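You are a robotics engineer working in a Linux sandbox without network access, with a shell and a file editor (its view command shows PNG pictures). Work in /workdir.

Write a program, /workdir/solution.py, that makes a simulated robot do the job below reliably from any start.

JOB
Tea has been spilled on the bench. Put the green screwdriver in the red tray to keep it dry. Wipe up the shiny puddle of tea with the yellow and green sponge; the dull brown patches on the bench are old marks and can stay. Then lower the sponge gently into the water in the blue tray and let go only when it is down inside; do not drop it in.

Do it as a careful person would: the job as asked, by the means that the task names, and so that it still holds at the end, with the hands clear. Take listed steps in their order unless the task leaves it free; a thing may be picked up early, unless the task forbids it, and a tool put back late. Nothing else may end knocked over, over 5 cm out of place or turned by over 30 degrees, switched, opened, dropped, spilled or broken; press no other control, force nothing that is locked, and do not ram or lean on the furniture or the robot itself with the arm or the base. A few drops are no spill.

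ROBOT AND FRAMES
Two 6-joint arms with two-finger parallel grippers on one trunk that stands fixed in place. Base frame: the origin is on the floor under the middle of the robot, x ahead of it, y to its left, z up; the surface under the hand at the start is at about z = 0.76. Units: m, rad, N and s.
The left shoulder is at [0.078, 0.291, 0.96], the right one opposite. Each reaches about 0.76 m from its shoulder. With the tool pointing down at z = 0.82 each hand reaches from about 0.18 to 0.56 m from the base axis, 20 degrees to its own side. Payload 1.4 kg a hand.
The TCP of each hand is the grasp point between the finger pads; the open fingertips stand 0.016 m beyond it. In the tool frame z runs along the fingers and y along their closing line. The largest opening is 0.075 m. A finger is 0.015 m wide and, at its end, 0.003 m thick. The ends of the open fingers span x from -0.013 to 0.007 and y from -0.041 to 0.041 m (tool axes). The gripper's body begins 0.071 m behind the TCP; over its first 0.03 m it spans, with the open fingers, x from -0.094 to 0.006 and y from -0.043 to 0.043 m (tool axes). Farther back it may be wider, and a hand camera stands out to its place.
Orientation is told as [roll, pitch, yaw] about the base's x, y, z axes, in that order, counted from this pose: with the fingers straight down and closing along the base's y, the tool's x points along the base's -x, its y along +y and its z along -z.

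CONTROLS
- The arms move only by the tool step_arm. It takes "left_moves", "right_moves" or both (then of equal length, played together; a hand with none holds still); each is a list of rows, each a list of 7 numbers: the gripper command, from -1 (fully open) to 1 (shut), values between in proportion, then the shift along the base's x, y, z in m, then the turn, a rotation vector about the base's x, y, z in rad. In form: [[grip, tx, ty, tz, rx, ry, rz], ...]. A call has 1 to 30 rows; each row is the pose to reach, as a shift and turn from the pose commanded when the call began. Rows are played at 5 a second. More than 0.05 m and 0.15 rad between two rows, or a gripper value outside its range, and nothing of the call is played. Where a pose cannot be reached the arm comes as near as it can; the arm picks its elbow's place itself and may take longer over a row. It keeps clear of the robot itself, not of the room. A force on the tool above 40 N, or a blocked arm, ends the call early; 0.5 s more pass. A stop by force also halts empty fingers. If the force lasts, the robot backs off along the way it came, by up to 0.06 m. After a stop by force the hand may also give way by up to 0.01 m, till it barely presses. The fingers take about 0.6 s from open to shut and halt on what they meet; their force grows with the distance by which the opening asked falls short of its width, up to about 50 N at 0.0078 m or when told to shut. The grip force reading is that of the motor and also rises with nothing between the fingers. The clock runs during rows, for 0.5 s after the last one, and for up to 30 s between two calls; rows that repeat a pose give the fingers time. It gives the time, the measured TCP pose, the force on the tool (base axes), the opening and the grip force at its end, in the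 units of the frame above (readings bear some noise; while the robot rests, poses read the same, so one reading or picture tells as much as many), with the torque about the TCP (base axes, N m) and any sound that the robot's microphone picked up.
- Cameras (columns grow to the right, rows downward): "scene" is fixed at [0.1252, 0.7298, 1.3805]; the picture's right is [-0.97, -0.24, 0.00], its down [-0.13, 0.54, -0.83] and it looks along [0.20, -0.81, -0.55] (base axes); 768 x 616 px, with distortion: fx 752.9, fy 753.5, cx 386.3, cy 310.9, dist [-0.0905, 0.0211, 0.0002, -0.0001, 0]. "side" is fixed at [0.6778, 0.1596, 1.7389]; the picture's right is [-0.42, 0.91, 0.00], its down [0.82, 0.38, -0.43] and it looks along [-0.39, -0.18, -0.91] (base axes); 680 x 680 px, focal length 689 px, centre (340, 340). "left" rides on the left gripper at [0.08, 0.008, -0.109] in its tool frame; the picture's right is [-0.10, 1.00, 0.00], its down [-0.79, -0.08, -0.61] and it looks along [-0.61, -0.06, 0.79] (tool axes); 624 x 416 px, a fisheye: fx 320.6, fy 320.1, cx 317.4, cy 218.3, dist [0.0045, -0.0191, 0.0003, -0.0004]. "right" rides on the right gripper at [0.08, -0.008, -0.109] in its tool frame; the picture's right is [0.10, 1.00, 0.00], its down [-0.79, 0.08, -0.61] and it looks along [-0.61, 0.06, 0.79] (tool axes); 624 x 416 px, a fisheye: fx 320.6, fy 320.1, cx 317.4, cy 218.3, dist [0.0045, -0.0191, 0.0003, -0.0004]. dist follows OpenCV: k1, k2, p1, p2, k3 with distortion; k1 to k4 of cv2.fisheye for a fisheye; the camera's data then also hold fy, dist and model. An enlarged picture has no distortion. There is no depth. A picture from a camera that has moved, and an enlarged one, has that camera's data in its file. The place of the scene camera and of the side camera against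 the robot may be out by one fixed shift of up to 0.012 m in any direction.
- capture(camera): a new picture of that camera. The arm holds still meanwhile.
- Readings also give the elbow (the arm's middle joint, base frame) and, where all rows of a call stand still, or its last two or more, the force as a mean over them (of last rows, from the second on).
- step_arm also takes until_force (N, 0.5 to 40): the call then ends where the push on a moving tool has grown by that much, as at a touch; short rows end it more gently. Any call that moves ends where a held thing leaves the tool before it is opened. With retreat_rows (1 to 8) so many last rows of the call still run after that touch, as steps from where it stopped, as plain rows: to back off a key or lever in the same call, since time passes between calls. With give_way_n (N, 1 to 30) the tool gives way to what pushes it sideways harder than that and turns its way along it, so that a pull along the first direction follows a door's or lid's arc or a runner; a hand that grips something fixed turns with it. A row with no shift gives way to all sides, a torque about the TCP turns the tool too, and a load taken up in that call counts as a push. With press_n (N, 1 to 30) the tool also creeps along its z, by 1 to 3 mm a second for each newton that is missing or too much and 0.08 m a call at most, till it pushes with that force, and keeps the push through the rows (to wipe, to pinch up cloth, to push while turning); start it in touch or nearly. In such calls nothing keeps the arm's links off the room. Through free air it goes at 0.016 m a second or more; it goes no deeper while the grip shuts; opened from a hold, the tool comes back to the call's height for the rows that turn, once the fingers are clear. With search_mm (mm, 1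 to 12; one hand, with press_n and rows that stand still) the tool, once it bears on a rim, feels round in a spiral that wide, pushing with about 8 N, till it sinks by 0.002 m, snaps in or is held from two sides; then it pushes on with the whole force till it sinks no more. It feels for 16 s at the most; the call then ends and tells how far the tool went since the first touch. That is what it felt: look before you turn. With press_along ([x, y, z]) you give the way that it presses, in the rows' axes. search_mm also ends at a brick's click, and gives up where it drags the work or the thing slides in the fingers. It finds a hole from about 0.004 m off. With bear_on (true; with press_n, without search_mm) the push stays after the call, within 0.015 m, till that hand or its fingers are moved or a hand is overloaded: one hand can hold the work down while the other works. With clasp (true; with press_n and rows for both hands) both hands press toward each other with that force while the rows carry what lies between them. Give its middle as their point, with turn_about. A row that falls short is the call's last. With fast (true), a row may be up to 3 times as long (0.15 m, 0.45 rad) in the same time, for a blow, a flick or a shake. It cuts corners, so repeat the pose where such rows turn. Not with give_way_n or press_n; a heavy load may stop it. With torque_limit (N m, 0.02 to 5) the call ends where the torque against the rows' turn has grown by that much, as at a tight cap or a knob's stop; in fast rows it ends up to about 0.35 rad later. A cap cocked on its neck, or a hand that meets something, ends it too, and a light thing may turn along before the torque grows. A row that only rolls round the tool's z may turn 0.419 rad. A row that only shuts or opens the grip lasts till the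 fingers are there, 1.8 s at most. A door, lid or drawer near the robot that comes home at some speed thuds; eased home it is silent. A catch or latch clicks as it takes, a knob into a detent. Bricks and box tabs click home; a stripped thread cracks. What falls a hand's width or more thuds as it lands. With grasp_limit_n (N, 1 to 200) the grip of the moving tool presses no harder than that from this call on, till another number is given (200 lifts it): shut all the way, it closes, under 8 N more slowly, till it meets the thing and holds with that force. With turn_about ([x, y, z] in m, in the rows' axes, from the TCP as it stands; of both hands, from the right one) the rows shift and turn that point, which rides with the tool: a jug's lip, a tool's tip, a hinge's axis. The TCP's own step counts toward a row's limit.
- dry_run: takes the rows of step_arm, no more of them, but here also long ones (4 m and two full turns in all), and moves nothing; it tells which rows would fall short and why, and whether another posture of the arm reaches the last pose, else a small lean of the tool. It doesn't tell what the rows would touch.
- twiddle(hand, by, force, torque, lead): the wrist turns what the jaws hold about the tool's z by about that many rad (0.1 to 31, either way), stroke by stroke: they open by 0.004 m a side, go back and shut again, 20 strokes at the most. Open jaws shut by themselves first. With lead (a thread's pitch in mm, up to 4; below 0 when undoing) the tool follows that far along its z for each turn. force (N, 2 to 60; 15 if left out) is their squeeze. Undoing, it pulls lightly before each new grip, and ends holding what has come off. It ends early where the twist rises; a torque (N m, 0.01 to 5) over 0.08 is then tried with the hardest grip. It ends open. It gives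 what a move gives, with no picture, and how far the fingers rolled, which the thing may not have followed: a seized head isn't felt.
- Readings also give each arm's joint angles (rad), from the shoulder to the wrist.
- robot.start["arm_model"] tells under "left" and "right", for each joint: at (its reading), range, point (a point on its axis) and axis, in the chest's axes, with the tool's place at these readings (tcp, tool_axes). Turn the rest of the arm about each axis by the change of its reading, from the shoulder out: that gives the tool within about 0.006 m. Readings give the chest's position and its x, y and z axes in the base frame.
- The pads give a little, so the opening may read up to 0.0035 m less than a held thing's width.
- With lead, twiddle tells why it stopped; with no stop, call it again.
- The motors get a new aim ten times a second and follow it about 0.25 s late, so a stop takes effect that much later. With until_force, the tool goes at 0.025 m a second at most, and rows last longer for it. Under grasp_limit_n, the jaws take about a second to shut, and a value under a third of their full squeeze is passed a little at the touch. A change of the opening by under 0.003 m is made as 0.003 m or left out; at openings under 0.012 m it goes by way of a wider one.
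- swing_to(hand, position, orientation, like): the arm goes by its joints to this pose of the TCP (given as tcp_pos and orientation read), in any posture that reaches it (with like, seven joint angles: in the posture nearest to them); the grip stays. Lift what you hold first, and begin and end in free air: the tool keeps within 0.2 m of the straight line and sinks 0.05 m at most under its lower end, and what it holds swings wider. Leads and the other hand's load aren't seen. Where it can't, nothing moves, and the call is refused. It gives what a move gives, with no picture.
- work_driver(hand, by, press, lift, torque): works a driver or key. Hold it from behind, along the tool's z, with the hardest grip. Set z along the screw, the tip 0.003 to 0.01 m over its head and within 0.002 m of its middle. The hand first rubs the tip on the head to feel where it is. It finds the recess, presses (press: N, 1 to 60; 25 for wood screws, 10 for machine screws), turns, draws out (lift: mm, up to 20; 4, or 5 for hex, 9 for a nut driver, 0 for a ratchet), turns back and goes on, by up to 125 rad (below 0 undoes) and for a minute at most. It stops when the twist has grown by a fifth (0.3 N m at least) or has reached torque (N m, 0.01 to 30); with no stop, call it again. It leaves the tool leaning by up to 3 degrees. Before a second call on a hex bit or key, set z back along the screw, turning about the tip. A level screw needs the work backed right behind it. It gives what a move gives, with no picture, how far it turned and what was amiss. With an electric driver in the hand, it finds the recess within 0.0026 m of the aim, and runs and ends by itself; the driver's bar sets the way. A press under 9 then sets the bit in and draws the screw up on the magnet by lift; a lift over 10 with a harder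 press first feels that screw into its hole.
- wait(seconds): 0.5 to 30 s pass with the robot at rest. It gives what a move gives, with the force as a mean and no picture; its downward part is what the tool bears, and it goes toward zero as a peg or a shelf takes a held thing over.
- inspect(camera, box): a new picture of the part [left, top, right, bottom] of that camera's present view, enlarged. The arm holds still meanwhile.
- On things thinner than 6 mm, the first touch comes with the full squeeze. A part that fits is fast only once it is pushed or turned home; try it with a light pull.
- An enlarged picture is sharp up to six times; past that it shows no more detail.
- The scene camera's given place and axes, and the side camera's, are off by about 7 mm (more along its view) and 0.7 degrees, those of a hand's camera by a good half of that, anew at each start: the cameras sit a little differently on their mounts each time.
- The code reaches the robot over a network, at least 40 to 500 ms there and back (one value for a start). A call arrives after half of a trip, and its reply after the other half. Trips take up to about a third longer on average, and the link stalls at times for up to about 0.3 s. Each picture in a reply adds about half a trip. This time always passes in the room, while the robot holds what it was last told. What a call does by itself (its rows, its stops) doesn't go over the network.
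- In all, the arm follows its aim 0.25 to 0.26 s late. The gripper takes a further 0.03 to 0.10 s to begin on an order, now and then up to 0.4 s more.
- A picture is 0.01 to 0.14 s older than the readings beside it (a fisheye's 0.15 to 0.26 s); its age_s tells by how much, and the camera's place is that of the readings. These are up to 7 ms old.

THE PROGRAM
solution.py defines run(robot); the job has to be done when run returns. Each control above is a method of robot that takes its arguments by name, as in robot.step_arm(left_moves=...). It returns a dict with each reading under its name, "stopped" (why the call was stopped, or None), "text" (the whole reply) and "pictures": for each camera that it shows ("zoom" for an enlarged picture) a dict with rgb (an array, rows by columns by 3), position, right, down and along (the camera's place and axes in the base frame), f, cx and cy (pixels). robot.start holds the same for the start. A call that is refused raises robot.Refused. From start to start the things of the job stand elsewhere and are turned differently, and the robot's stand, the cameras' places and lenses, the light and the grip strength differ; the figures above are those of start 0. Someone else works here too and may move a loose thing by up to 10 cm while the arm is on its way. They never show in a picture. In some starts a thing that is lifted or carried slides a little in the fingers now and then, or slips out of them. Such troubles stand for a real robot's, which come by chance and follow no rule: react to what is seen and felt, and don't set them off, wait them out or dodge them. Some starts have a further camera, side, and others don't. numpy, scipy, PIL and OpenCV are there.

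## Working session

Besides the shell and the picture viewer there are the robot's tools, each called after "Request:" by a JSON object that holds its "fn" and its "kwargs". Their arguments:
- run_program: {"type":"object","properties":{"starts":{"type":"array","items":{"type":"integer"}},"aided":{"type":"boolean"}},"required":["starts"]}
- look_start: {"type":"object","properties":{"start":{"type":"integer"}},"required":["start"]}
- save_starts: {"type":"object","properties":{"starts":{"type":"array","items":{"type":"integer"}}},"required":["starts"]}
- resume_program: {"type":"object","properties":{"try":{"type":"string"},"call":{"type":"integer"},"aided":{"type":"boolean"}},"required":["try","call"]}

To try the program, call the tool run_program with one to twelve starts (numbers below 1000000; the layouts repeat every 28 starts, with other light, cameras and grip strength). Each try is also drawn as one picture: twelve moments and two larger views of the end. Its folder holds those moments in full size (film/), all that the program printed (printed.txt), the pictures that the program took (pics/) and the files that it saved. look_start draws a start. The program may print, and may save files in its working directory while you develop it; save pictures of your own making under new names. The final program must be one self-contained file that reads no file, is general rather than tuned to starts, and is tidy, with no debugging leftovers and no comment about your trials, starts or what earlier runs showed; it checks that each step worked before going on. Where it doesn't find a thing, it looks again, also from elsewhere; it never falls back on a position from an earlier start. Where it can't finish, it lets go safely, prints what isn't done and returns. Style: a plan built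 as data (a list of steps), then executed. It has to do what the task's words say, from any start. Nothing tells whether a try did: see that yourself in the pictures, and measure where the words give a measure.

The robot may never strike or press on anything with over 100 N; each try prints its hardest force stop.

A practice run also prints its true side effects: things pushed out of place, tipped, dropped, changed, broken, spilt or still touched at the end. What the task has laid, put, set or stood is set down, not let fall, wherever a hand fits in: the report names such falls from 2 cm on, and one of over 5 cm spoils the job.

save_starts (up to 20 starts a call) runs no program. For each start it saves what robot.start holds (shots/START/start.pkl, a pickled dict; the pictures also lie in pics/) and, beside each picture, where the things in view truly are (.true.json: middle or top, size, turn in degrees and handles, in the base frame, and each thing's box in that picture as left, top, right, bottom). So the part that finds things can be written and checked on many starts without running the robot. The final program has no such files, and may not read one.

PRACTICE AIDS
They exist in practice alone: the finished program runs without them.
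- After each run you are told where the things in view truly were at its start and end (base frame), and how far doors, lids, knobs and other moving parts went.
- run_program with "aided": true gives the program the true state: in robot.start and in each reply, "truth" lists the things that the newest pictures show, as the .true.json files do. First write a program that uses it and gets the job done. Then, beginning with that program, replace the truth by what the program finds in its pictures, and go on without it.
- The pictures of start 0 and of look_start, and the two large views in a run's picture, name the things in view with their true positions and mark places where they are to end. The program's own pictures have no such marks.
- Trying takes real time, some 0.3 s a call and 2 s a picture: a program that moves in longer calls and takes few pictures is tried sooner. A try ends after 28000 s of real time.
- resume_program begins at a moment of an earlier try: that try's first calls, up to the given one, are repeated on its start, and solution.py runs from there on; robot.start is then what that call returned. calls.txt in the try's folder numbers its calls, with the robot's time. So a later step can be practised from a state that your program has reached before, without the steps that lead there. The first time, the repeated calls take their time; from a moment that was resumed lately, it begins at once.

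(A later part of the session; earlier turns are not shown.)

View /workdir/tmp/m1.png

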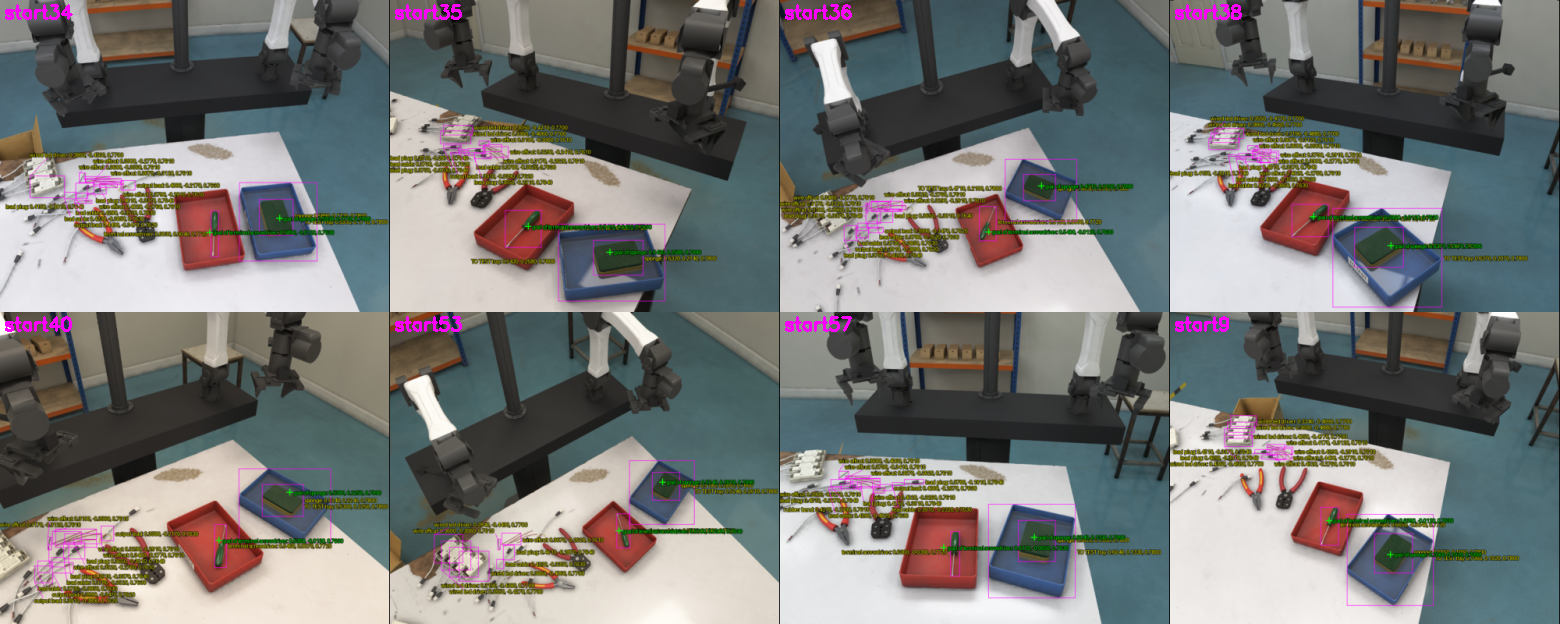

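```bash
cd /workdir; ls; cat build.sh; wc -l src/*; cat src/a_geometry.py src/b_view.py
```

```text
__pycache__
build.sh
core.py
ed.py
edges.py
ends.py
events.py
lib.py
logv.py
mont.py
moved.py
pics
runs
shots
show.sh
solution.py
src
start0
summ.py
tmp
#!/bin/bash
cd /workdir
cat src/[a-y]_*.py > core.py
if [ "$1" = final ]; then cp core.py solution.py; else cat core.py src/z_dev.py > solution.py; fi
python3 -m py_compile solution.py && wc -l solution.py
  100 src/a_geometry.py
  212 src/b_view.py
  233 src/c_world.py
  164 src/d_arm.py
  118 src/e_plan.py
   88 src/f_tea.py
  400 src/g_job.py
   57 src/z_dev.py
 1372 total
"""Put the screwdriver in the red tray, wipe up the tea, lay the sponge in the blue tray.

The trays, the sponge and the screwdriver are found by colour and fitted by their
outlines.  The same fit estimates how far each camera and hand is from its reading,
so moves are planned in true coordinates.  PLAN, at the end, lists the steps.
"""
import cv2
import numpy as np
from scipy.spatial.transform import Rotation

BENCH = 0.76
TRAY = np.array([0.200, 0.150, 0.040])
TRAY_WALL = 0.006
TRAY_FLOOR = 0.003
SPONGE = np.array([0.095, 0.065, 0.032])
HANDLE = np.array([0.063, 0.016, 0.016])
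SHAFT = 0.063
FULL_OPENING = 0.075
FINGER_REACH = 0.016
FINGER_TIPS = np.array([[0.0047, -0.0397, 0.016], [0.0047, 0.0397, 0.016]])
HANDS = ("left", "right")
TRAYS = ("red tray", "blue tray")
HOME = {"screwdriver": "red tray", "sponge": "blue tray"}
DOWN = np.diag([-1.0, 1.0, -1.0, 1.0])


class Setback(Exception):
    """A step did not work out; the plan may try it again."""


# ------------------------------------------------------------------ geometry

def wrap(angle, period=2 * np.pi):
    return (angle + period / 2) % period - period / 2


def grid_of(*axes):
    return np.stack(np.meshgrid(*axes, indexing="ij"), -1).reshape(-1, len(axes))


def frame(shift=(0, 0, 0), turn=(0, 0, 0)):
    """Homogeneous poses from shifts and rotation vectors; both may be batches."""
    shift, turn = np.broadcast_arrays(np.array(shift, float), np.array(turn, float))
    pose = np.zeros(shift.shape[:-1] + (4, 4))
    matrices = Rotation.from_rotvec(turn.reshape(-1, 3).copy()).as_matrix()
    pose[..., :3, :3] = matrices.reshape(shift.shape[:-1] + (3, 3))
    pose[..., :3, 3] = shift
    pose[..., 3, 3] = 1
    return pose


def carry(pose, points):
    return points @ np.swapaxes(pose[..., :3, :3], -1, -2) + pose[..., None, :3, 3]


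def turn_of(pose):
    return Rotation.from_matrix(pose[..., :3, :3]).as_rotvec()


def heading(pose):
    return np.arctan2(pose[..., 1, 0], pose[..., 0, 0])


def raised(pose, by):
    return frame((0, 0, by)) @ pose


def backed(pose, by):
    return pose @ frame((0, 0, -by))


def rounded_rectangle(size, radius, z):
    arc = np.linspace(0, np.pi / 2, 5)
    corner = size[:2] / 2 - radius + radius * np.c_[np.cos(arc), np.sin(arc)]
    ring = np.vstack([corner, corner[::-1] * [-1, 1], -corner, corner[::-1] * [1, -1]])
    return np.c_[ring, np.full(len(ring), z)]


def box_distance(points, size):
    """Level distance from a centred rectangle, negative inside it."""
    d = np.abs(points[..., :2]) - size[:2] / 2
    return np.linalg.norm(np.maximum(d, 0), axis=-1) + np.minimum(d.max(-1), 0)


def handle_outline():
    around = np.linspace(0, 2 * np.pi, 12, endpoint=False)
    sections = ((-0.0315, 0.004), (-0.028, 0.0062), (0.0, 0.0075), (0.028, 0.0062), (0.0315, 0.004))
    return np.vstack([np.c_[np.full(12, x), r * np.cos(around), r * np.sin(around)] for x, r in sections])


# Each thing's frame lies at its middle (the screwdriver's at its handle's), x along its length.
# OUTLINE holds the coloured part that is fitted: of the sponge, its green pad.
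SIZE = {"red tray": TRAY, "blue tray": TRAY, "sponge": SPONGE, "screwdriver": HANDLE}
TRAY_OUTLINE = np.vstack([rounded_rectangle(TRAY, 0.007, z) for z in (-0.017, 0.020)])
OUTLINE = {
    "red tray": TRAY_OUTLINE,
    "blue tray": TRAY_OUTLINE,
    "sponge": np.vstack([rounded_rectangle(SPONGE, 0.008, z) for z in (0.0105, 0.016)]),
    "screwdriver": handle_outline(),
}


# ------------------------------------------------------------------ pictures

def sample(image, uv):
    uv = np.asarray(uv, np.float32)
    return cv2.remap(image.astype(np.float32), uv[..., 0], uv[..., 1], cv2.INTER_LINEAR)


def disc(radius):
    side = 2 * max(int(round(radius)), 1) + 1
    return cv2.getStructuringElement(cv2.MORPH_ELLIPSE, (side, side))


def grown(mask, radius):
    return cv2.dilate(mask.astype(np.uint8), disc(radius)) > 0


def opened(mask, radius):
    return cv2.morphologyEx(mask.astype(np.uint8), cv2.MORPH_OPEN, disc(radius)) > 0


def outlines(mask, least_area):
    found, _ = cv2.findContours(mask.astype(np.uint8), cv2.RETR_EXTERNAL, cv2.CHAIN_APPROX_NONE)
    return [c for c in found if cv2.contourArea(c) >= least_area]


def filled(mask, convex=False):
    out = np.zeros(mask.shape, np.uint8)
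    for contour in outlines(mask, 4):
        cv2.fillPoly(out, [cv2.convexHull(contour) if convex else contour], 1)
    return out > 0


def outside_by(rays, points):
    """Angle by which each ray passes outside the convex outline of the points."""
    middle = points.mean(0) / np.linalg.norm(points.mean(0))
    across = np.cross(middle, [0.01, 1.0, 0.01])
    flat = points @ np.c_[across, np.cross(middle, across)] / np.maximum(points @ middle, 1e-3)[:, None]
    hull = points[cv2.convexHull(flat.astype(np.float32), returnPoints=False)[:, 0]]
    normals = np.cross(hull, np.roll(hull, -1, 0))
    normals /= np.maximum(np.linalg.norm(normals, axis=1), 1e-12)[:, None]
    return (rays @ (normals * -np.sign(normals @ middle)[:, None]).T).max(1)


class Grid:
    """A level raster over the bench: rows run along x, columns along y."""

    def __init__(self, low, high, step):
        self.low, self.step = np.array(low, float), step
        self.xy = np.stack(np.meshgrid(np.arange(low[0], high[0], step),
                                       np.arange(low[1], high[1], step), indexing="ij"), -1)
        self.shape = self.xy.shape[:2]

    def at(self, z):
        return np.dstack([self.xy, np.full(self.shape, z)])

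    def cell(self, xy):
        index = np.round((np.asarray(xy)[..., :2] - self.low) / self.step).astype(int)
        return tuple(np.moveaxis(np.clip(index, 0, np.array(self.shape) - 1), -1, 0))


class View:
    """One picture with its lens, its camera's pose and its colour classes."""

    def __init__(self, name, picture):
        self.name = name
        self.model = picture.get("model")
        self.dist = np.array(picture.get("dist", np.zeros(5)), float)
        self.focal = np.array([picture["f"], picture.get("fy", picture["f"])], float)
        self.centre = np.array([picture["cx"], picture["cy"]], float)
        axes = np.array([picture["right"], picture["down"], picture["along"]], float).T
        self.given = frame(picture["position"], Rotation.from_matrix(axes).as_rotvec())
        self.pivot = self.given[:3, 3].copy()
        self.pose = self.given
        self._classify(np.asarray(picture["rgb"]))

    def _classify(self, rgb):
        pixels = rgb[::3, ::3].reshape(-1, 3).astype(float)
        top = pixels.max(1)
        pale = pixels[(top - pixels.min(1) < 0.2 * top) & (top > 110)]
        white = np.full(3, 220.0)
        if len(pale) > 50:
            white = np.median(pale[pale.mean(1) >= np.percentile(pale.mean(1), 40)], 0)
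        self.burnt = (pale.min(1) >= 252).mean() if len(pale) else 0.0
        self.image = (rgb / white).astype(np.float32)
        smooth = cv2.GaussianBlur(self.image, (0, 0), 0.7)
        self.hue, self.sat, self.val = cv2.split(cv2.cvtColor(smooth, cv2.COLOR_RGB2HSV))
        self.dark = ((self.val < 0.36) & (self.sat < 0.25)) | (self.val < 0.12)
        self.hidden = ((self.val < 0.42) & (self.sat < 0.25)) | (self.val < 0.1)
        self.green = self.coloured(95, 155, 0.22)
        self.mask = {"red tray": self.coloured(-12, 12, 0.33), "blue tray": self.coloured(204, 235, 0.23),
                     "sponge": self.green, "screwdriver": self._handles()}
        self.solid = {thing: filled(mask, thing == "blue tray") for thing, mask in self.mask.items()}
        self.ground = ((self.val > 0.45) & (self.sat < 0.35)) | self.coloured(175, 200, 0.2)

    def _handles(self):
        """The green patches too slim to be the sponge, with the olive rims that reflections give them."""
        count, labels, stats, middles = cv2.connectedComponentsWithStats(self.green.astype(np.uint8))
        depth = cv2.distanceTransform(self.green.astype(np.uint8), cv2.DIST_L2, 3)
        slim = np.zeros(count, bool)
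        for i in np.flatnonzero(stats[1:, cv2.CC_STAT_AREA] > 12) + 1:
            fall = -(self.given[:3, :3] @ self.rays(middles[i])[0])[2]
            distance = (self.given[2, 3] - BENCH) / max(fall, 0.1)
            slim[i] = depth[labels == i].max() * distance / self.focal[0] < 0.014
        mask, olive = slim[labels], self.coloured(40, 96, 0.2) & (self.val < 0.45)
        for _ in range(12):
            mask |= olive & grown(mask, 1)
        return mask

    def coloured(self, first_hue, last_hue, least_sat):
        in_band = (self.hue - first_hue) % 360 < last_hue - first_hue
        return in_band & (self.sat > least_sat) & (self.val > 0.1)

    def corrected(self, error):
        """The camera's pose, given its error as a turn about the pivot and a shift."""
        pose = frame(turn=error[:3])
        pose[:3, 3] = self.pivot + error[3:] - pose[:3, :3] @ self.pivot
        return pose @ self.given

    def rays(self, uv):
        """Unit rays, in the camera's axes, through these pixels."""
        q = (np.asarray(uv, float).reshape(-1, 2) - self.centre) / self.focal
        k = self.dist
        if self.model == "fisheye":
            radius = np.maximum(np.hypot(*q.T), 1e-9)
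            angle = radius
            for _ in range(8):
                angle = radius / np.polyval([k[3], k[2], k[1], k[0], 1], angle ** 2)
            return np.c_[q * (np.sin(angle) / radius)[:, None], np.cos(angle)]
        if self.model:
            q = cv2.undistortPoints(q[:, None], np.eye(3), k)[:, 0]
        rays = np.c_[q, np.ones(len(q))]
        return rays / np.linalg.norm(rays, axis=1)[:, None]

    def pixels(self, points):
        x, y, z = np.moveaxis((points - self.pose[:3, 3]) @ self.pose[:3, :3], -1, 0)
        k = self.dist
        if self.model == "fisheye":
            radius = np.maximum(np.hypot(x, y), 1e-9)
            angle = np.arctan2(radius, z)
            gain = angle * np.polyval([k[3], k[2], k[1], k[0], 1], np.minimum(angle, 1.5) ** 2) / radius
            u, v = x * gain, y * gain
        else:
            x, y = x / np.maximum(z, 1e-3), y / np.maximum(z, 1e-3)
            r2 = np.minimum(x * x + y * y, 1.0)
            gain = np.polyval([k[4], k[1], k[0], 1], r2)
            u = x * gain + 2 * k[2] * x * y + k[3] * (r2 + 2 * x * x)
            v = y * gain + 2 * k[3] * x * y + k[2] * (r2 + 2 * y * y)
        return np.stack([u, v], -1) * self.focal + self.centre

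    def scale(self, points):
        """Pixels to the metre at these points."""
        return self.focal[0] / np.linalg.norm(points - self.pose[:3, 3], axis=-1)

    def trust(self, points):
        """1 where the camera looks steeply enough, and from near enough, to place things."""
        offset = self.pose[:3, 3] - points
        distance = np.linalg.norm(offset, axis=-1)
        steep = np.clip((offset[..., 2] / distance - 0.25) / 0.15, 0, 1)
        return steep * np.clip((0.75 - distance) / 0.2, 0, 1) if self.name in HANDS else steep

    def hide(self, balls):
        """Marks the parts of the picture behind these balls (x, y, z, radius) as unseen."""
        cover = np.zeros(self.hidden.shape, np.uint8)
        ahead = (balls[:, :3] - self.pose[:3, 3]) @ self.pose[:3, 2] > 0.1
        for ball in balls[ahead]:
            u, v = np.clip(self.pixels(ball[:3]), -5000, 5000)
            cv2.circle(cover, (int(u), int(v)), int(ball[3] * self.scale(ball[:3])), 1, -1)
        self.hidden |= (cover > 0) & (self.sat < 0.2)
        self.ground &= ~self.hidden

    def blank(self, points):
        """Marks whatever lies at or behind a thing with these corners as unseen."""
        if ((points - self.pose[:3, 3]) @ self.pose[:3, 2]).min() > 0.01:
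            cover = self.silhouette(points, 0.012)
            self.hidden |= cover
            for mask in (self.ground, *self.mask.values(), *self.solid.values()):
                mask &= ~cover

    def silhouette(self, points, grow=0.0):
        hull = cv2.convexHull(np.clip(self.pixels(points), -2000, 2000).astype(np.int32))
        mask = np.zeros(self.hidden.shape, np.uint8)
        cv2.fillConvexPoly(mask, hull, 1)
        if grow:
            cv2.polylines(mask, [hull], True, 1, int(np.clip(2 * grow * self.scale(points.mean(0)), 1, 120)))
        return mask > 0

    def edge_rays(self, thing, points):
        """Rays along the unhidden outline of the thing expected at these points."""
        mask = self.mask[thing]
        near = self.silhouette(points, 0.025)
        if thing in TRAYS:
            mask = mask & grown(opened(self.solid[thing], min(0.009 * self.scale(points.mean(0)), 9)), 2)
        beyond = self.ground if thing in TRAYS else ~self.hidden & ~self.green & ~mask
        steps = np.arange(-3, 4.1, 0.5)
        contours = [c[:, 0] for c in outlines(mask, 25) if near[c[:, 0, 1], c[:, 0, 0]].mean() > 0.6]
        found = []
        for contour in contours:
            along = np.roll(contour, -3, 0) - np.roll(contour, 3, 0)
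            out = np.c_[-along[:, 1], along[:, 0]] / np.maximum(np.hypot(*along.T), 1e-6)[:, None]
            uv = contour[:, None] + out[:, None] * steps[:, None]
            profile = sample(self.image, uv)
            slope = np.linalg.norm(profile[:, 2:] - profile[:, :-2], axis=2)
            slope = np.maximum(slope - 0.5 * slope.max(1, keepdims=True), 1e-9)
            edge = contour + out * (slope @ steps[1:-1] / slope.sum(1))[:, None]
            outermost = outside_by(self.rays(contour), self.rays(np.vstack(contours))) > -2.5 / self.focal[0]
            found.append(edge[outermost & (sample(beyond, uv[:, -2:]).min(1) > 0.5)])
        found = np.vstack(found) if found else np.zeros((0, 2))
        if len(found) < 15:
            return None
        return self.rays(found[np.linspace(0, len(found) - 1, min(len(found) // 2, 70)).astype(int)])
```

```bash
cd /workdir; cat src/c_world.py src/d_arm.py
```

```text
# ------------------------------------------------------------------ estimating the scene

class Mount:
    """Where a hand's camera truly sits on its gripper, told by the open fingertips."""

    def __init__(self):
        self.shift = np.zeros(3)
        self.always_dark = None

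    def learn(self, view, tool):
        self.always_dark = view.dark if self.always_dark is None else self.always_dark & view.dark
        tips = []
        for u, v in view.pixels(carry(tool, FINGER_TIPS)).astype(int):
            window = self.always_dark[v - 35:v + 50, u - 40:u + 40]
            _, labels = cv2.connectedComponents(opened(window, 1).astype(np.uint8))
            if not labels[-1].any():
                return
            rows, columns = np.nonzero(labels == np.bincount(labels[-1][labels[-1] > 0]).argmax())
            end = columns[rows <= rows.min() + 3]
            if rows.min() == 0 or np.ptp(end) > 12:
                return
            tips.append([end.mean() + u - 40, rows.min() + v - 35])
        camera = np.linalg.inv(tool) @ view.given
        across = [np.eye(3) - np.outer(ray, ray) for ray in view.rays(tips) @ camera[:3, :3].T]
        place = np.linalg.solve(sum(across), sum(a @ tip for a, tip in zip(across, FINGER_TIPS)))
        miss = np.linalg.norm(across[0] @ (place - FINGER_TIPS[0]))
        if miss < 0.0015 and np.linalg.norm(place - camera[:3, 3]) < 0.02:
            self.shift = place - camera[:3, 3]


def edge_misfit(view, camera, rays, points):
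    """How far edge rays miss the outline of the points, in standard deviations."""
    local = (points - camera[:3, 3]) @ camera[:3, :3]
    spread = np.hypot(1.2 / view.focal[0], 0.0012 / np.linalg.norm(local.mean(0)))
    return outside_by(rays, local) / spread


def shaft_evidence(view, pose):
    """Positive if the handle has its neck, and a thin line runs on from it, at the pose's +x end."""
    strip = Grid((0.0, -0.016), (0.08, 0.0163), 0.0005)
    along, across = strip.xy[:, 0, 0], strip.xy[0, :, 1]
    beyond = np.flatnonzero(along > 0.038)
    lines = grid_of(np.arange(-0.003, 0.0031, 0.0005), np.arange(-0.1, 0.101, 0.01))
    columns = strip.cell(np.dstack(np.broadcast_arrays(along[beyond], lines[:, :1] + lines[:, 1:] * along[beyond])))[1]
    strengths = []
    for end in (1, -1):
        uv = view.pixels(carry(pose, end * strip.at(0.0)))
        shade = np.clip(sample(view.val, uv) * 200, 0, 255).astype(np.uint8)
        ridge = cv2.blur(np.abs(shade.astype(np.float32) - cv2.medianBlur(shade, 17)), (3, 3))
        line = np.percentile(ridge[beyond, columns], 30, axis=1).max()
        width = sample(view.solid["screwdriver"], uv).sum(1) * strip.step
        neck = width[(along > 0.019) & (along < 0.025)].mean()
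        strengths.append(np.array([np.log(line + 3), -np.clip(neck, 0.006, 0.02) / 0.004]))
    return np.clip(strengths[0] - strengths[1], -1.5, 1.5).sum() * min(view.scale(pose[:3, 3]) / 1200, 1)


def robust_fit(start, mean, covariance, terms, scales):
    """Gauss-Newton fit of a Gaussian prior and (indices, misfit function) terms."""
    x, prior = start.copy(), np.linalg.inv(covariance)
    information = prior
    for scale in scales:
        information, gradient = prior.copy(), prior @ (x - mean)
        for index, misfit in terms:
            r = misfit(x[index])
            jacobian = np.array([misfit(x[index] + 1e-4 * e) - r for e in np.eye(len(index))]) / 1e-4
            weighted = jacobian / (1 + (r / scale) ** 2)
            information[np.ix_(index, index)] += weighted @ jacobian.T
            gradient[index] += weighted @ r
        x -= np.linalg.solve(information, gradient)
    return x, np.linalg.inv(information)


class World:
    """A joint estimate of the things' places and of the cameras' and hands' errors."""

    AREA = Grid((0.10, -0.60), (0.95, 0.56), 0.004)
    FIXED_ERROR = np.array([0.007] * 3 + [0.007] * 3)
    HAND_ERROR = np.array([0.04] * 3 + [0.007, 0.007, 0.009])
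    THING_DRIFT = np.array([0.002, 0.002, 0.02])
    THING_UNKNOWN = np.array([0.04, 0.04, 0.5])

    def __init__(self):
        cameras = ("scene", "side") + HANDS
        self.slot = {name: np.arange(6) + 6 * i for i, name in enumerate(cameras)}
        self.slot.update({name: np.arange(3) + 24 + 3 * i for i, name in enumerate(SIZE)})
        self.x = np.zeros(36)
        self.cov = np.diag(np.r_[np.tile(self.FIXED_ERROR, 2), np.tile(self.HAND_ERROR, 2),
                                 np.tile(self.THING_UNKNOWN, 4)] ** 2)
        self.known = set()
        self.shaft = np.zeros(2)
        self.seen_by = {name: [] for name in SIZE}

    def error(self, camera):
        return self.x[self.slot[camera]]

    def pose(self, thing, place=None):
        x, y, yaw = self.x[self.slot[thing]] if place is None else place
        floor = TRAY_FLOOR if thing not in TRAYS and self.tray_at(self.x[self.slot[thing]]) else 0.0
        return frame((x, y, BENCH + floor + SIZE[thing][2] / 2), (0, 0, yaw))

    def tray_at(self, point):
        for tray in self.known.intersection(TRAYS):
            local = carry(np.linalg.inv(self.pose(tray)), np.array([[point[0], point[1], BENCH]]))
            if box_distance(local, TRAY)[0] < -TRAY_WALL:
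                return tray
        return None

    def forget(self, thing):
        index = self.slot[thing]
        self.cov[index, :] = self.cov[:, index] = 0
        self.cov[index, index] = self.THING_UNKNOWN ** 2
        self.known.discard(thing)
        if thing == "screwdriver":
            self.shaft = np.zeros(2)

    def hand_moved(self, hand, travel):
        """A hand's error changes with its posture; travel is the joints' change in rad."""
        change = self.HAND_ERROR * (0.12 + 0.4 * min(travel, 1.5))
        keep = np.ones(len(self.x))
        keep[self.slot[hand]] = np.sqrt(1 - np.minimum(change / self.HAND_ERROR, 0.4) ** 2)
        self.x *= keep
        self.cov *= np.outer(keep, keep)
        self.cov[self.slot[hand], self.slot[hand]] += change ** 2

    def update(self, views, things):
        """Takes in new pictures; a thing that is no longer where it was is found anew."""
        self._aim(views, self.x)
        present = [thing for thing in things if thing != "screwdriver" and self._search(thing, views)]
        for thing in present:
            if thing not in self.known:
                self._settle_turn(thing, views, present)
        if "screwdriver" in things:
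            self._aim(views, self._fit(views, present, self.x)[0])
            present += ["screwdriver"] * self._search("screwdriver", views)
        for thing in present:
            self.cov[self.slot[thing], self.slot[thing]] += self.THING_DRIFT ** 2
        x, cov, support = self._fit(views, present, self.x)
        surprise = np.abs(x - self.x) / np.sqrt(np.diag(self.cov))
        moved = [thing for thing in present if surprise[self.slot[thing]].max() > 3]
        for thing in moved:
            self.forget(thing)
        if moved:
            x, cov, support = self._fit(views, present, x)
        self.x, self.cov = x, cov
        self.seen_by = {thing: [name for name, seen in support if seen == thing] for thing in SIZE}
        self.known.update(thing for thing in present if self.seen_by[thing])
        self._aim(views, self.x)
        self._face_shaft([view for view in views if view.name in self.seen_by["screwdriver"]])

    def _aim(self, views, x):
        for view in views:
            view.pose = view.corrected(x[self.slot[view.name]])

    def _settle_turn(self, thing, views, present):
        """Keeps whichever of a rectangle's two quarter turns more of its edges agree with."""
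        yaw = self.slot[thing][2]
        counts = []
        for _ in range(2):
            support = self._fit(views, present, self.x)[2]
            counts.append(sum(count for (_, seen), count in support.items() if seen == thing))
            self.x[yaw] += np.pi / 2
        self.x[yaw] += np.pi / 2 * np.argmax(counts) - np.pi

    def _fit(self, views, things, x):
        """The fitted state, its covariance and the edge points that agree, by camera and thing."""
        terms = {}
        for view in views:
            for thing in things:
                points = carry(self.pose(thing), OUTLINE[thing])
                rays = view.edge_rays(thing, points) if view.trust(points.mean(0)) > 0.3 else None
                if rays is not None:
                    terms[view.name, thing] = self._term(view, thing, rays)
        for scales in ((12, 12, 6, 6, 3, 2, 1, 1), (1, 0.6, 0.6, 0.6)):
            x, cov = robust_fit(x, self.x, self.cov, terms.values(), scales)
            agree = {key: np.abs(misfit(x[index])) < 1.2 for key, (index, misfit) in terms.items()}
            terms = {key: term for key, term in terms.items() if agree[key].mean() > 0.4}
        return x, cov, {key: agree[key].sum() for key in terms}

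    def _face_shaft(self, views):
        """Turns the screwdriver's frame toward the end at which the pictures so far show its shaft."""
        pose = self.pose("screwdriver")
        self.shaft += pose[:2, 0] * sum(shaft_evidence(view, pose) for view in views)
        if self.shaft @ pose[:2, 0] < 0:
            self.x[self.slot["screwdriver"][2]] += np.pi

    def _term(self, view, thing, rays):
        height = self.pose(thing)[2, 3]

        def misfit(p):
            points = carry(frame((p[6], p[7], height), (0, 0, p[8])), OUTLINE[thing])
            return edge_misfit(view, view.corrected(p[:6]), rays, points)
        return np.r_[self.slot[view.name], self.slot[thing]], misfit

    def _search(self, thing, views):
        """Slides the thing's footprint over the bench to see whether it has gone elsewhere."""
        grid, size = self.AREA, SIZE[thing]
        heights = np.unique(OUTLINE[thing][:, 2]) if thing != "screwdriver" else [0.0]
        levels = [grid.at(BENCH + size[2] / 2 + z) for z in heights]
        layers = []
        for view in views:
            own = view.solid[thing]
            other = (view.ground if thing in TRAYS else ~view.hidden) & ~own
            maps = np.array([sample(np.dstack([own, other]), view.pixels(level)) for level in levels])
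            own, other = maps[..., 0].min(0), maps[..., 1].max(0)
            trust = view.trust(levels[0]).astype(np.float32)
            layers.append(np.dstack([own - other, other - own]) * trust[..., None])
        total = sum(layers)
        reach = int(np.hypot(*size[:2]) / 2 / grid.step) + 5
        offsets = np.moveaxis(np.mgrid[-reach:reach + 1, -reach:reach + 1], 0, -1) * grid.step
        yaws = np.arange(0, np.pi, np.pi / 18)
        kernels, scores = [], []
        for yaw in yaws:
            d = box_distance(offsets @ frame(turn=(0, 0, yaw))[:2, :2], size)
            inner, outer = d < -0.002, (d > 0.004) & (d < 0.014)
            kernels.append(np.dstack([0.65 * inner / inner.sum(), 0.35 * outer / outer.sum()]))
            scores.append(sum(cv2.filter2D(total[..., i], -1, kernels[-1][..., i]) for i in (0, 1)))
        scores = np.array(scores)
        turn, row, column = np.unravel_index(scores.argmax(), scores.shape)
        patches = [np.pad(layer, ((reach, reach), (reach, reach), (0, 0)))
                   [row:row + 2 * reach + 1, column:column + 2 * reach + 1] for layer in layers]
        found = bool(max((patch * kernels[turn]).sum() for patch in patches) > 0.4)
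        if thing in self.known:
            x, y, yaw = self.x[self.slot[thing]]
            close = np.linalg.norm(grid.xy - [x, y], axis=-1) < 0.015
            still = scores[np.abs(wrap(yaws - yaw, np.pi)) < 0.2][:, close].max(initial=-1)
            if still > 0.75 * scores.max() or (not found and still > -0.2):
                return True
        self.forget(thing)
        if found:
            self.x[self.slot[thing]] = *grid.xy[row, column], yaws[turn]
        return found


# ------------------------------------------------------------------ arms

ELBOW = 2


class Chain:
    """One arm's kinematics, for judging many poses at once."""

    def __init__(self, model, chest):
        limits = np.array(model["range"], float)
        self.used = np.flatnonzero(limits[:, 1] > limits[:, 0])
        self.limits = limits[self.used]
        self.rest = np.array(model["at"], float)[self.used]
        self.points = carry(chest, np.array(model["point"], float)[self.used])
        self.axes = np.array(model["axis"], float)[self.used] @ chest[:3, :3].T
        self.tool = chest @ frame(model["tcp"], Rotation.from_matrix(np.transpose(model["tool_axes"])).as_rotvec())

    def forward(self, joints):
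        """The tool's poses, and each joint's axis and place, for rows of joint angles."""
        pose = np.tile(np.eye(4), (len(joints), 1, 1))
        axes, places = [], []
        for axis, point, angle in zip(self.axes, self.points, (joints - self.rest).T):
            axes.append(pose[:, :3, :3] @ axis)
            places.append(pose[:, :3, :3] @ point + pose[:, :3, 3])
            turn = frame(turn=angle[:, None] * axis)
            turn[:, :3, 3] = point - turn[:, :3, :3] @ point
            pose = pose @ turn
        return pose @ self.tool, np.stack(axes, 1), np.stack(places, 1)

    def solve(self, poses):
        """Joint angles for the poses, and their room to the nearest limit (negative: out of reach)."""
        joints = np.tile(self.rest, (len(poses), 1))
        for _ in range(18):
            now, axes, places = self.forward(joints)
            miss = np.c_[poses[:, :3, 3] - now[:, :3, 3], 0.2 * turn_of(poses @ np.linalg.inv(now))]
            slope = np.concatenate([np.cross(axes, now[:, None, :3, 3] - places), 0.2 * axes], 2)
            step = np.linalg.solve(slope @ np.swapaxes(slope, 1, 2) + 1e-4 * np.eye(6), slope @ miss[..., None])[..., 0]
            step /= np.maximum(np.abs(step).max(1, keepdims=True) / 0.5, 1)
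            joints = np.clip(joints + step, *self.limits.T)
        room = np.minimum(joints - self.limits[:, 0], self.limits[:, 1] - joints).min(1)
        return joints, np.where(np.linalg.norm(miss, axis=1) < 0.001, room, -1.0)


def hand_points(opening):
    """Points on the fingers, the gripper's body and its camera, in the tool frame."""
    points = []
    for z in np.r_[0.016, np.arange(0.005, -0.076, -0.01)]:
        back = np.interp(-z, [-0.016, 0, 0.02, 0.04, 0.06], [-0.008, -0.018, -0.03, -0.05, -0.094])
        outer = opening / 2 + np.interp(-z, [-0.016, 0, 0.02, 0.058], [0.003, 0.005, 0.009, 0.022])
        points += [(x, y, z) for x in np.linspace(back, 0.008, 2 + int(-back / 0.025)) for y in (-outer, outer)]
    points += [(x, y, z) for x in np.linspace(-0.094, 0.006, 5) for y in (-0.045, 0, 0.045) for z in (-0.065, -0.1)]
    points += [(x, y, z) for x in (-0.085, 0.0) for y in (-0.04, 0.04) for z in (-0.16, -0.22)]
    points += [(x, y, -0.113) for x in np.linspace(0.015, 0.075, 4) for y in (-0.014, 0.014)]
    points += [(x, y, z) for x, z in ((0.076, -0.125), (0.093, -0.107), (0.11, -0.125)) for y in (-0.02, 0.02)]
    return np.array(points)


class Arm:
    """Moves one hand.  Poses given to it are true poses; it allows for the hand's error."""

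    def __init__(self, robot, hand, world):
        self.robot, self.hand, self.world = robot, hand, world
        chest = frame(robot.start["chest position"],
                      Rotation.from_matrix(np.transpose(robot.start["chest axes"])).as_rotvec())
        self.chain = Chain(robot.start["arm_model"][hand], chest)
        self.mount = Mount()
        self.grip = -1.0
        self.load = None
        self.hold = self.taken_from = None
        self.note(robot.start)
        self.joints_at_look = self.joints

    def note(self, reply):
        turn = Rotation.from_euler("xyz", reply[self.hand + "_orientation"]).as_rotvec()
        self.reading = frame(reply[self.hand + "_tcp_pos"], turn) @ DOWN
        self.joints = np.array(reply[self.hand + "_joint angles"], float)[self.chain.used]
        self.width = reply[self.hand + "_width"]
        self.squeeze = reply[self.hand + "_grasp_force"]

    @property
    def pose(self):
        error = self.world.error(self.hand)
        pose = frame(turn=error[:3]) @ self.reading
        pose[:3, 3] = self.reading[:3, 3] + error[3:]
        return pose

    def as_read(self, poses):
        error = self.world.error(self.hand)
        read = frame(turn=-error[:3]) @ poses
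        read[..., :3, 3] = poses[..., :3, 3] - error[3:]
        return read

    def strain(self, poses):
        """A cost for each pose: near a joint's limit, and most of all with a straight elbow, the arm is unsteady."""
        joints, room = self.chain.solve(self.as_read(np.asarray(poses)))
        stretch = np.interp(joints[:, ELBOW], [0.25, 0.55, 0.75, 0.95, 1.2], [30, 10, 2.5, 0.7, 0], left=np.inf)
        return np.where(room > 0.03, stretch + 8 * np.maximum(0.25 - room, 0), np.inf)

    def balls(self):
        """Balls (x, y, z, radius) that cover the arm's links."""
        places = self.chain.forward(self.joints[None])[2][0]
        corners = np.vstack([places[0] - [0, 0, 0.06], places[1:], carry(self.reading, np.array([[-0.044, 0, -0.1]]))])
        centres = np.vstack([np.linspace(a, b, 8) for a, b in zip(corners, corners[1:])])
        return np.c_[centres, np.full(len(centres), 0.06)]

    def _swing(self, pose):
        """Splits an orientation into a yaw, counted on from the arm's own direction, and a tilt."""
        x, y, z, w = Rotation.from_matrix((pose @ DOWN)[:3, :3]).as_quat()
        bearing = np.arctan2(*(pose[:3, 3] - self.chain.points[0])[1::-1])
        yaw = bearing + wrap(2 * np.arctan2(z, w) - bearing)
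        return np.r_[pose[:3, 3], yaw, turn_of(frame(turn=(0, 0, -yaw)) @ pose @ DOWN)]

    def path(self, goals, pace, start=None):
        """Poses, a row apart, through the goals; it eases in and out and keeps a held thing level."""
        stations = [self._swing(pose) for pose in [self.pose if start is None else start, *goals]]
        legs = np.diff(stations, axis=0)
        lengths = np.maximum(np.linalg.norm(legs[:, :3], axis=1) / pace, np.linalg.norm(legs[:, 3:], axis=1) / 0.125)
        marks = np.r_[0, np.cumsum(lengths + 1e-6)]
        count = int(np.ceil(marks[-1])) + 1
        speeds = np.minimum(np.minimum(np.arange(1, count + 1), np.arange(count, 0, -1)) / 2, 1)
        at = np.cumsum(speeds) / speeds.sum() * marks[-1]
        states = np.array([np.interp(at, marks, column) for column in np.transpose(stations)]).T
        return frame(states[:, :3], states[:, 3:4] * [0, 0, 1]) @ frame(turn=states[:, 4:]) @ DOWN

    def _rows(self, poses, origin):
        shifts, turns = poses[:, :3, 3] - origin[:3, 3], turn_of(poses @ np.linalg.inv(origin))
        return {self.hand + "_moves": np.c_[np.full(len(poses), self.grip), shifts, turns].tolist()}

    def can_follow(self, goals):
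        """Whether the robot itself expects to get through these poses."""
        poses = self.as_read(self.path(goals, 0.05))
        poses = poses[np.unique(np.linspace(0, len(poses) - 1, 30).astype(int))]
        try:
            reply = self.robot.dry_run(**self._rows(poses, self.reading))
        except self.robot.Refused:
            return False
        return not any("fall short" in key and value for key, value in reply.items())

    def play(self, poses, **options):
        """Plays the poses as rows and tells why they ended early, if they did."""
        poses, origin = self.as_read(np.asarray(poses)), self.reading
        count = int(np.ceil(len(poses) / 22))
        for part in np.array_split(poses, count):
            reply = self.robot.step_arm(**self._rows(part, origin), **options)
            self.note(reply)
            origin = part[-1]
            if reply["stopped"]:
                return reply["stopped"]
        return None

    def move(self, *goals, pace=0.04, **options):
        poses = self.path(goals, pace)
        return self.play(np.concatenate([poses, poses[-1:]]), **options)

    def open_to(self, width):
        self.grip = float(np.clip(1 - 2 * width / FULL_OPENING, -1, 1))

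    def work_fingers(self, rows=3, **options):
        return self.play([self.pose] * rows, **options)

    def miss(self, goal):
        return np.linalg.norm(self.pose[:3, 3] - goal[:3, 3])
```

```bash
cd /workdir; cat src/e_plan.py src/f_tea.py
```

```text
# ------------------------------------------------------------------ choosing poses

BEAM = (frame((0.03, 0, 0.80)), np.array([0.25, 0.90, 0.10]))
CLUTTER_HEIGHT = 0.02
CARRY_GAP = 0.085
HOVER_GAP = 0.05
WIPE_MARGIN = 0.020
CLUTTER_MARGIN = 0.035
TIP_GAP = {"screwdriver": 0.0, "sponge": 0.011}
GRASP_OPENING = {"screwdriver": 0.036, "sponge": FULL_OPENING}
RELEASE_OPENING = {"screwdriver": 0.030, "sponge": FULL_OPENING}
BODY = {
    "screwdriver": np.vstack([rounded_rectangle(HANDLE, 0.004, -0.008)[::3],
                              [(x, 0, -0.002) for x in HANDLE[0] / 2 + np.array([0.5, 1]) * SHAFT]]),
    "sponge": np.vstack([rounded_rectangle(SPONGE, 0.008, -0.016)[::2],
                         [(0, y, -0.016) for y in (-SPONGE[1] / 2, SPONGE[1] / 2)]]),
}


def clearance(world, points, ignore=()):
    """Least distance of each set of points from the trays' walls, the loose things and the robot's beam."""
    solids = [(*BEAM, False)] + [(world.pose(t), SIZE[t], t in TRAYS) for t in world.known if t not in ignore]
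    least = np.full(points.shape[:-2], 1.0)
    for pose, size, hollow in solids:
        local = carry(np.linalg.inv(pose), points)
        level = box_distance(local, size)
        if hollow:
            level = np.maximum(level, -level - TRAY_WALL)
        above = local[..., 2] - size[2] / 2
        least = np.minimum(least, np.hypot(np.maximum(level, 0), np.maximum(above, 0)).min(-1))
    return least


def hand_clearance(world, tools, opening, thing):
    """As clearance, for the hand; all but the fingers must also pass over the bench's clutter."""
    local = hand_points(opening)
    points = carry(tools, local)
    over_clutter = points[..., local[:, 2] < -0.06, 2].min(-1) - BENCH - CLUTTER_HEIGHT
    return np.minimum(clearance(world, points, [thing]), over_clutter)


def grasp_of(thing, flip, lean):
    """The tool's pose in the thing's frame, with the fingers closing across its width.

    The more the hand leans, the more it keeps to the thing's near end.
    """
    height = TIP_GAP[thing] - SIZE[thing][2] / 2 + FINGER_REACH * np.cos(lean) + 0.007 * np.sin(lean)
    along, back = (0.003, 0.012) if thing == "screwdriver" else (0.0, 0.03)
    return frame((along, 0, height), (0, 0, flip)) @ frame((-back * np.sin(lean), 0, 0), (0, -lean, 0)) @ DOWN


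def within_reach(arm, tools):
    """A quick first test: whether the wrist would be near enough to the shoulder."""
    wrists = carry(tools, np.array([[-0.044, 0.0, -0.2]]))[:, 0]
    return np.linalg.norm(wrists - arm.chain.points[1], axis=1) < 0.53


def best_reachable(arm, tools, costs):
    """Index and cost of the cheapest pose that the arm reaches, there and at carrying height."""
    order = [i for i in np.argsort(costs) if np.isfinite(costs[i])]
    best = (None, np.inf)
    for first in range(0, min(len(order), 2500), 250):
        batch = np.array(order[first:first + 250])
        if costs[batch[0]] > best[1]:
            break
        total = costs[batch] + np.maximum(arm.strain(tools[batch]), arm.strain(raised(tools[batch], CARRY_GAP)))
        if total.min() < best[1]:
            best = (batch[total.argmin()], total.min())
    return best


def choose_laying(world, arm, thing, tray, grasp):
    """The tool's pose for laying the thing well inside the tray, and how awkward it is."""
    places = grid_of(np.arange(-0.06, 0.061, 0.01), np.arange(-0.045, 0.046, 0.015), np.arange(24) * np.pi / 12)
    flat = frame(places * [1, 1, 0] + [0, 0, TRAY_FLOOR - TRAY[2] / 2], places * [0, 0, 1])
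    inside = -box_distance(carry(flat, BODY[thing]), TRAY).max(-1) - TRAY_WALL
    flat, inside = world.pose(tray) @ flat[inside > 0.010], inside[inside > 0.010]
    rolls = np.arange(-48, 49, 12) if thing == "screwdriver" else [0]
    tools, costs = [], []
    for roll, pitch in np.radians(grid_of(rolls, [0, 6, 12])):
        tilt = frame(turn=(roll, 0, 0)) @ frame(turn=(0, -np.sign(grasp[1, 1]) * pitch, 0))
        height = -carry(tilt, BODY[thing])[:, 2].min()
        poses = flat @ raised(tilt, height) @ grasp
        keep = within_reach(arm, poses)
        free = np.minimum(inside[keep], hand_clearance(world, poses[keep], RELEASE_OPENING[thing], thing))
        cost = 1.5 * abs(roll) + 2 * roll ** 2 + 4 * pitch + 120 * (height - SIZE[thing][2] / 2) * (pitch > 0)
        tools.append(poses[keep])
        costs.append(np.where(free > 0.008, cost + 120 * np.maximum(0.028 - free, 0) - 5 * inside[keep], np.inf))
    tools, costs = np.concatenate(tools), np.concatenate(costs)
    index, cost = best_reachable(arm, tools, costs)
    return (None if index is None else tools[index]), cost


def choose_grasp(world, arms, thing, tray, extra_cost):
    """The hand and the grasp with which the thing can best be both taken and laid in its tray."""
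    leans = np.radians([0, 18, 32] if thing == "screwdriver" else [0, 12, 22, 30, 36])
    options = []
    for arm in arms:
        for flip, lean in grid_of([0, np.pi], leans):
            grasp = grasp_of(thing, flip, lean)
            tool = world.pose(thing) @ grasp
            ways = np.array([backed(tool, by) for by in (0, 0.04, 0.09)])
            free = hand_clearance(world, ways, GRASP_OPENING[thing], thing).min()
            if free > 0.004:
                span = np.linalg.norm(tool[:2, 3] - arm.chain.points[0, :2])
                cost = arm.strain(ways).max() + 100 * max(0.02 - free, 0) + 2 * lean + 4 * span
                options.append((cost, arm, grasp, ways))
    best = (np.inf, None, None)
    for cost, arm, grasp, ways in sorted(options, key=lambda option: option[0]):
        if cost < best[0]:
            cost += choose_laying(world, arm, thing, tray, grasp)[1]
        if cost < best[0]:
            cost += extra_cost(arm, grasp)
        if cost < best[0] and arm.can_follow([raised(ways[2], 0.03), *ways[::-1]]):
            best = (cost, arm, grasp)
    return best[1:]


# ------------------------------------------------------------------ the tea

class Surface:
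    """What pictures show of the bench top, as weighted votes for each cell."""

    GRID = Grid((0.12, -0.45), (0.80, 0.45), 0.002)

    def __init__(self):
        self.tinted, self.glossy, self.white, self.seen = np.zeros((4, *self.GRID.shape))

    def add(self, views):
        points = self.GRID.at(BENCH)
        for view in views:
            uv = view.pixels(points)
            hue, sat = sample(view.hue, uv), sample(view.sat, uv)
            exposed = np.clip((0.97 - view.burnt) / 0.3, 0.02, 1)
            weight = view.trust(points) * ~grown(sample(~view.hidden, uv) < 0.99, 3) * exposed
            amber = (hue > 30) & (hue < 58) & (sat > 0.12) & (sat < 0.48)
            rough = cv2.medianBlur(np.abs(sat - cv2.blur(sat, (5, 5))), 5) / np.maximum(sat, 0.01)
            self.tinted += weight * filled(amber)
            self.glossy += weight * (amber & (sat > 0.24) & (rough < 0.022))
            self.white += weight * ((sat < 0.12) & (sample(view.val, uv) > 0.5))
            self.seen += weight

    def puddle(self):
        """The cells of a smooth, amber patch amid white bench, or None.  Old marks are mottled and greyer."""
        count, labels = cv2.connectedComponents(opened(self.tinted > 0.4 * self.seen, 2).astype(np.uint8))
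        best, most = None, 0.0004
        for patch in (labels == i for i in range(1, count)):
            around = grown(patch, 6) & ~patch
            gloss = self.glossy[patch].sum() / self.seen[patch].sum()
            area = gloss * patch.sum() * self.GRID.step ** 2
            in_full_view = (self.seen[around] > 0.2).mean() > 0.9
            if gloss > 0.2 and area > most and in_full_view and self.white[around].sum() > 0.6 * self.seen[around].sum():
                best, most = filled(patch), area
        return best

    def clean(self):
        return self.white > 0.7 * self.seen

    def bare(self):
        return self.white + self.tinted > 0.3 * self.seen

    def amber(self):
        return opened(self.tinted > 0.3 * self.seen, 1)


def choose_strokes(world, arm, grasp, tea, clutter):
    """The tool's poses at the start and end of two strokes, side by side, that sweep the tea; and their cost.

    The sponge is to overlap the tea on all sides, start beside it, and keep away from everything else.
    """
    points = Surface.GRID.xy[tea]
    middle = (points.min(0) + points.max(0)) / 2
    points = points[::len(points) // 200 + 1] - middle
    spacing = cv2.distanceTransform((~clutter).astype(np.uint8), cv2.DIST_L2, 5) * Surface.GRID.step
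    crowding = 2 * np.maximum(1 - spacing / CLUTTER_MARGIN, 0) ** 2
    lanes, stations = np.linspace(-0.04, 0.04, 17), np.linspace(-0.09, 0.09, 25)
    first, second = np.nonzero(np.triu(np.tril(np.ones((17, 17)), 8), 2))
    near, far = np.nonzero(np.triu(np.ones((25, 25)), 8))
    plans = []
    for yaw in np.arange(24) * np.pi / 12:
        base = frame((*middle, BENCH + SPONGE[2] / 2), (0, 0, yaw))
        if np.isinf(arm.strain([base @ grasp])[0]):
            continue
        sponges = base @ frame(grid_of(lanes, stations, [0]))
        rims = carry(sponges, BODY["sponge"])
        free = np.minimum(clearance(world, rims), hand_clearance(world, sponges @ grasp, SPONGE[1], "sponge"))
        harm = 1e3 * ((free < 0.008) | ~within_reach(arm, sponges @ grasp)) + 10 * np.maximum(0.018 - free, 0)
        harm += crowding[Surface.GRID.cell(rims)].max(1)
        sums = np.pad(harm.reshape(17, 25).cumsum(0).cumsum(1), ((1, 0), (1, 0)))
        sums = sums[second + 1] - sums[first]
        u, v = (points @ base[:2, :2]).T
        off_lane = np.minimum(np.abs(u - lanes[first, None]), np.abs(u - lanes[second, None]))
        off_ends = np.maximum(stations[near, None] - v, v - stations[far, None])
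        across, along = (np.clip((size / 2 - off) / WIPE_MARGIN, 0, 1) for size, off in zip(SPONGE, (off_lane, off_ends)))
        covered = (np.abs(v - stations[:, None]) < SPONGE[1] / 2).mean(1)
        costs = 100 * (1 - across @ along.T / len(points)) + sums[:, far + 1] - sums[:, near]
        costs += 12 * np.minimum(covered[near], covered[far]) + 0.02 * ((second - first)[:, None] + far - near)
        i, j = np.unravel_index(costs.argmin(), costs.shape)
        start, end = sorted((near[j], far[j]), key=covered.__getitem__)
        tools = base @ frame(grid_of(lanes[[first[i], second[i]]], stations[[start, end]], [0])) @ grasp
        cost = costs[i, j] + arm.strain(tools).max()
        if cost < 90:
            plans.append((tools.reshape(2, 2, 4, 4), cost))
    return min(plans, key=lambda plan: plan[1], default=(None, np.inf))
```

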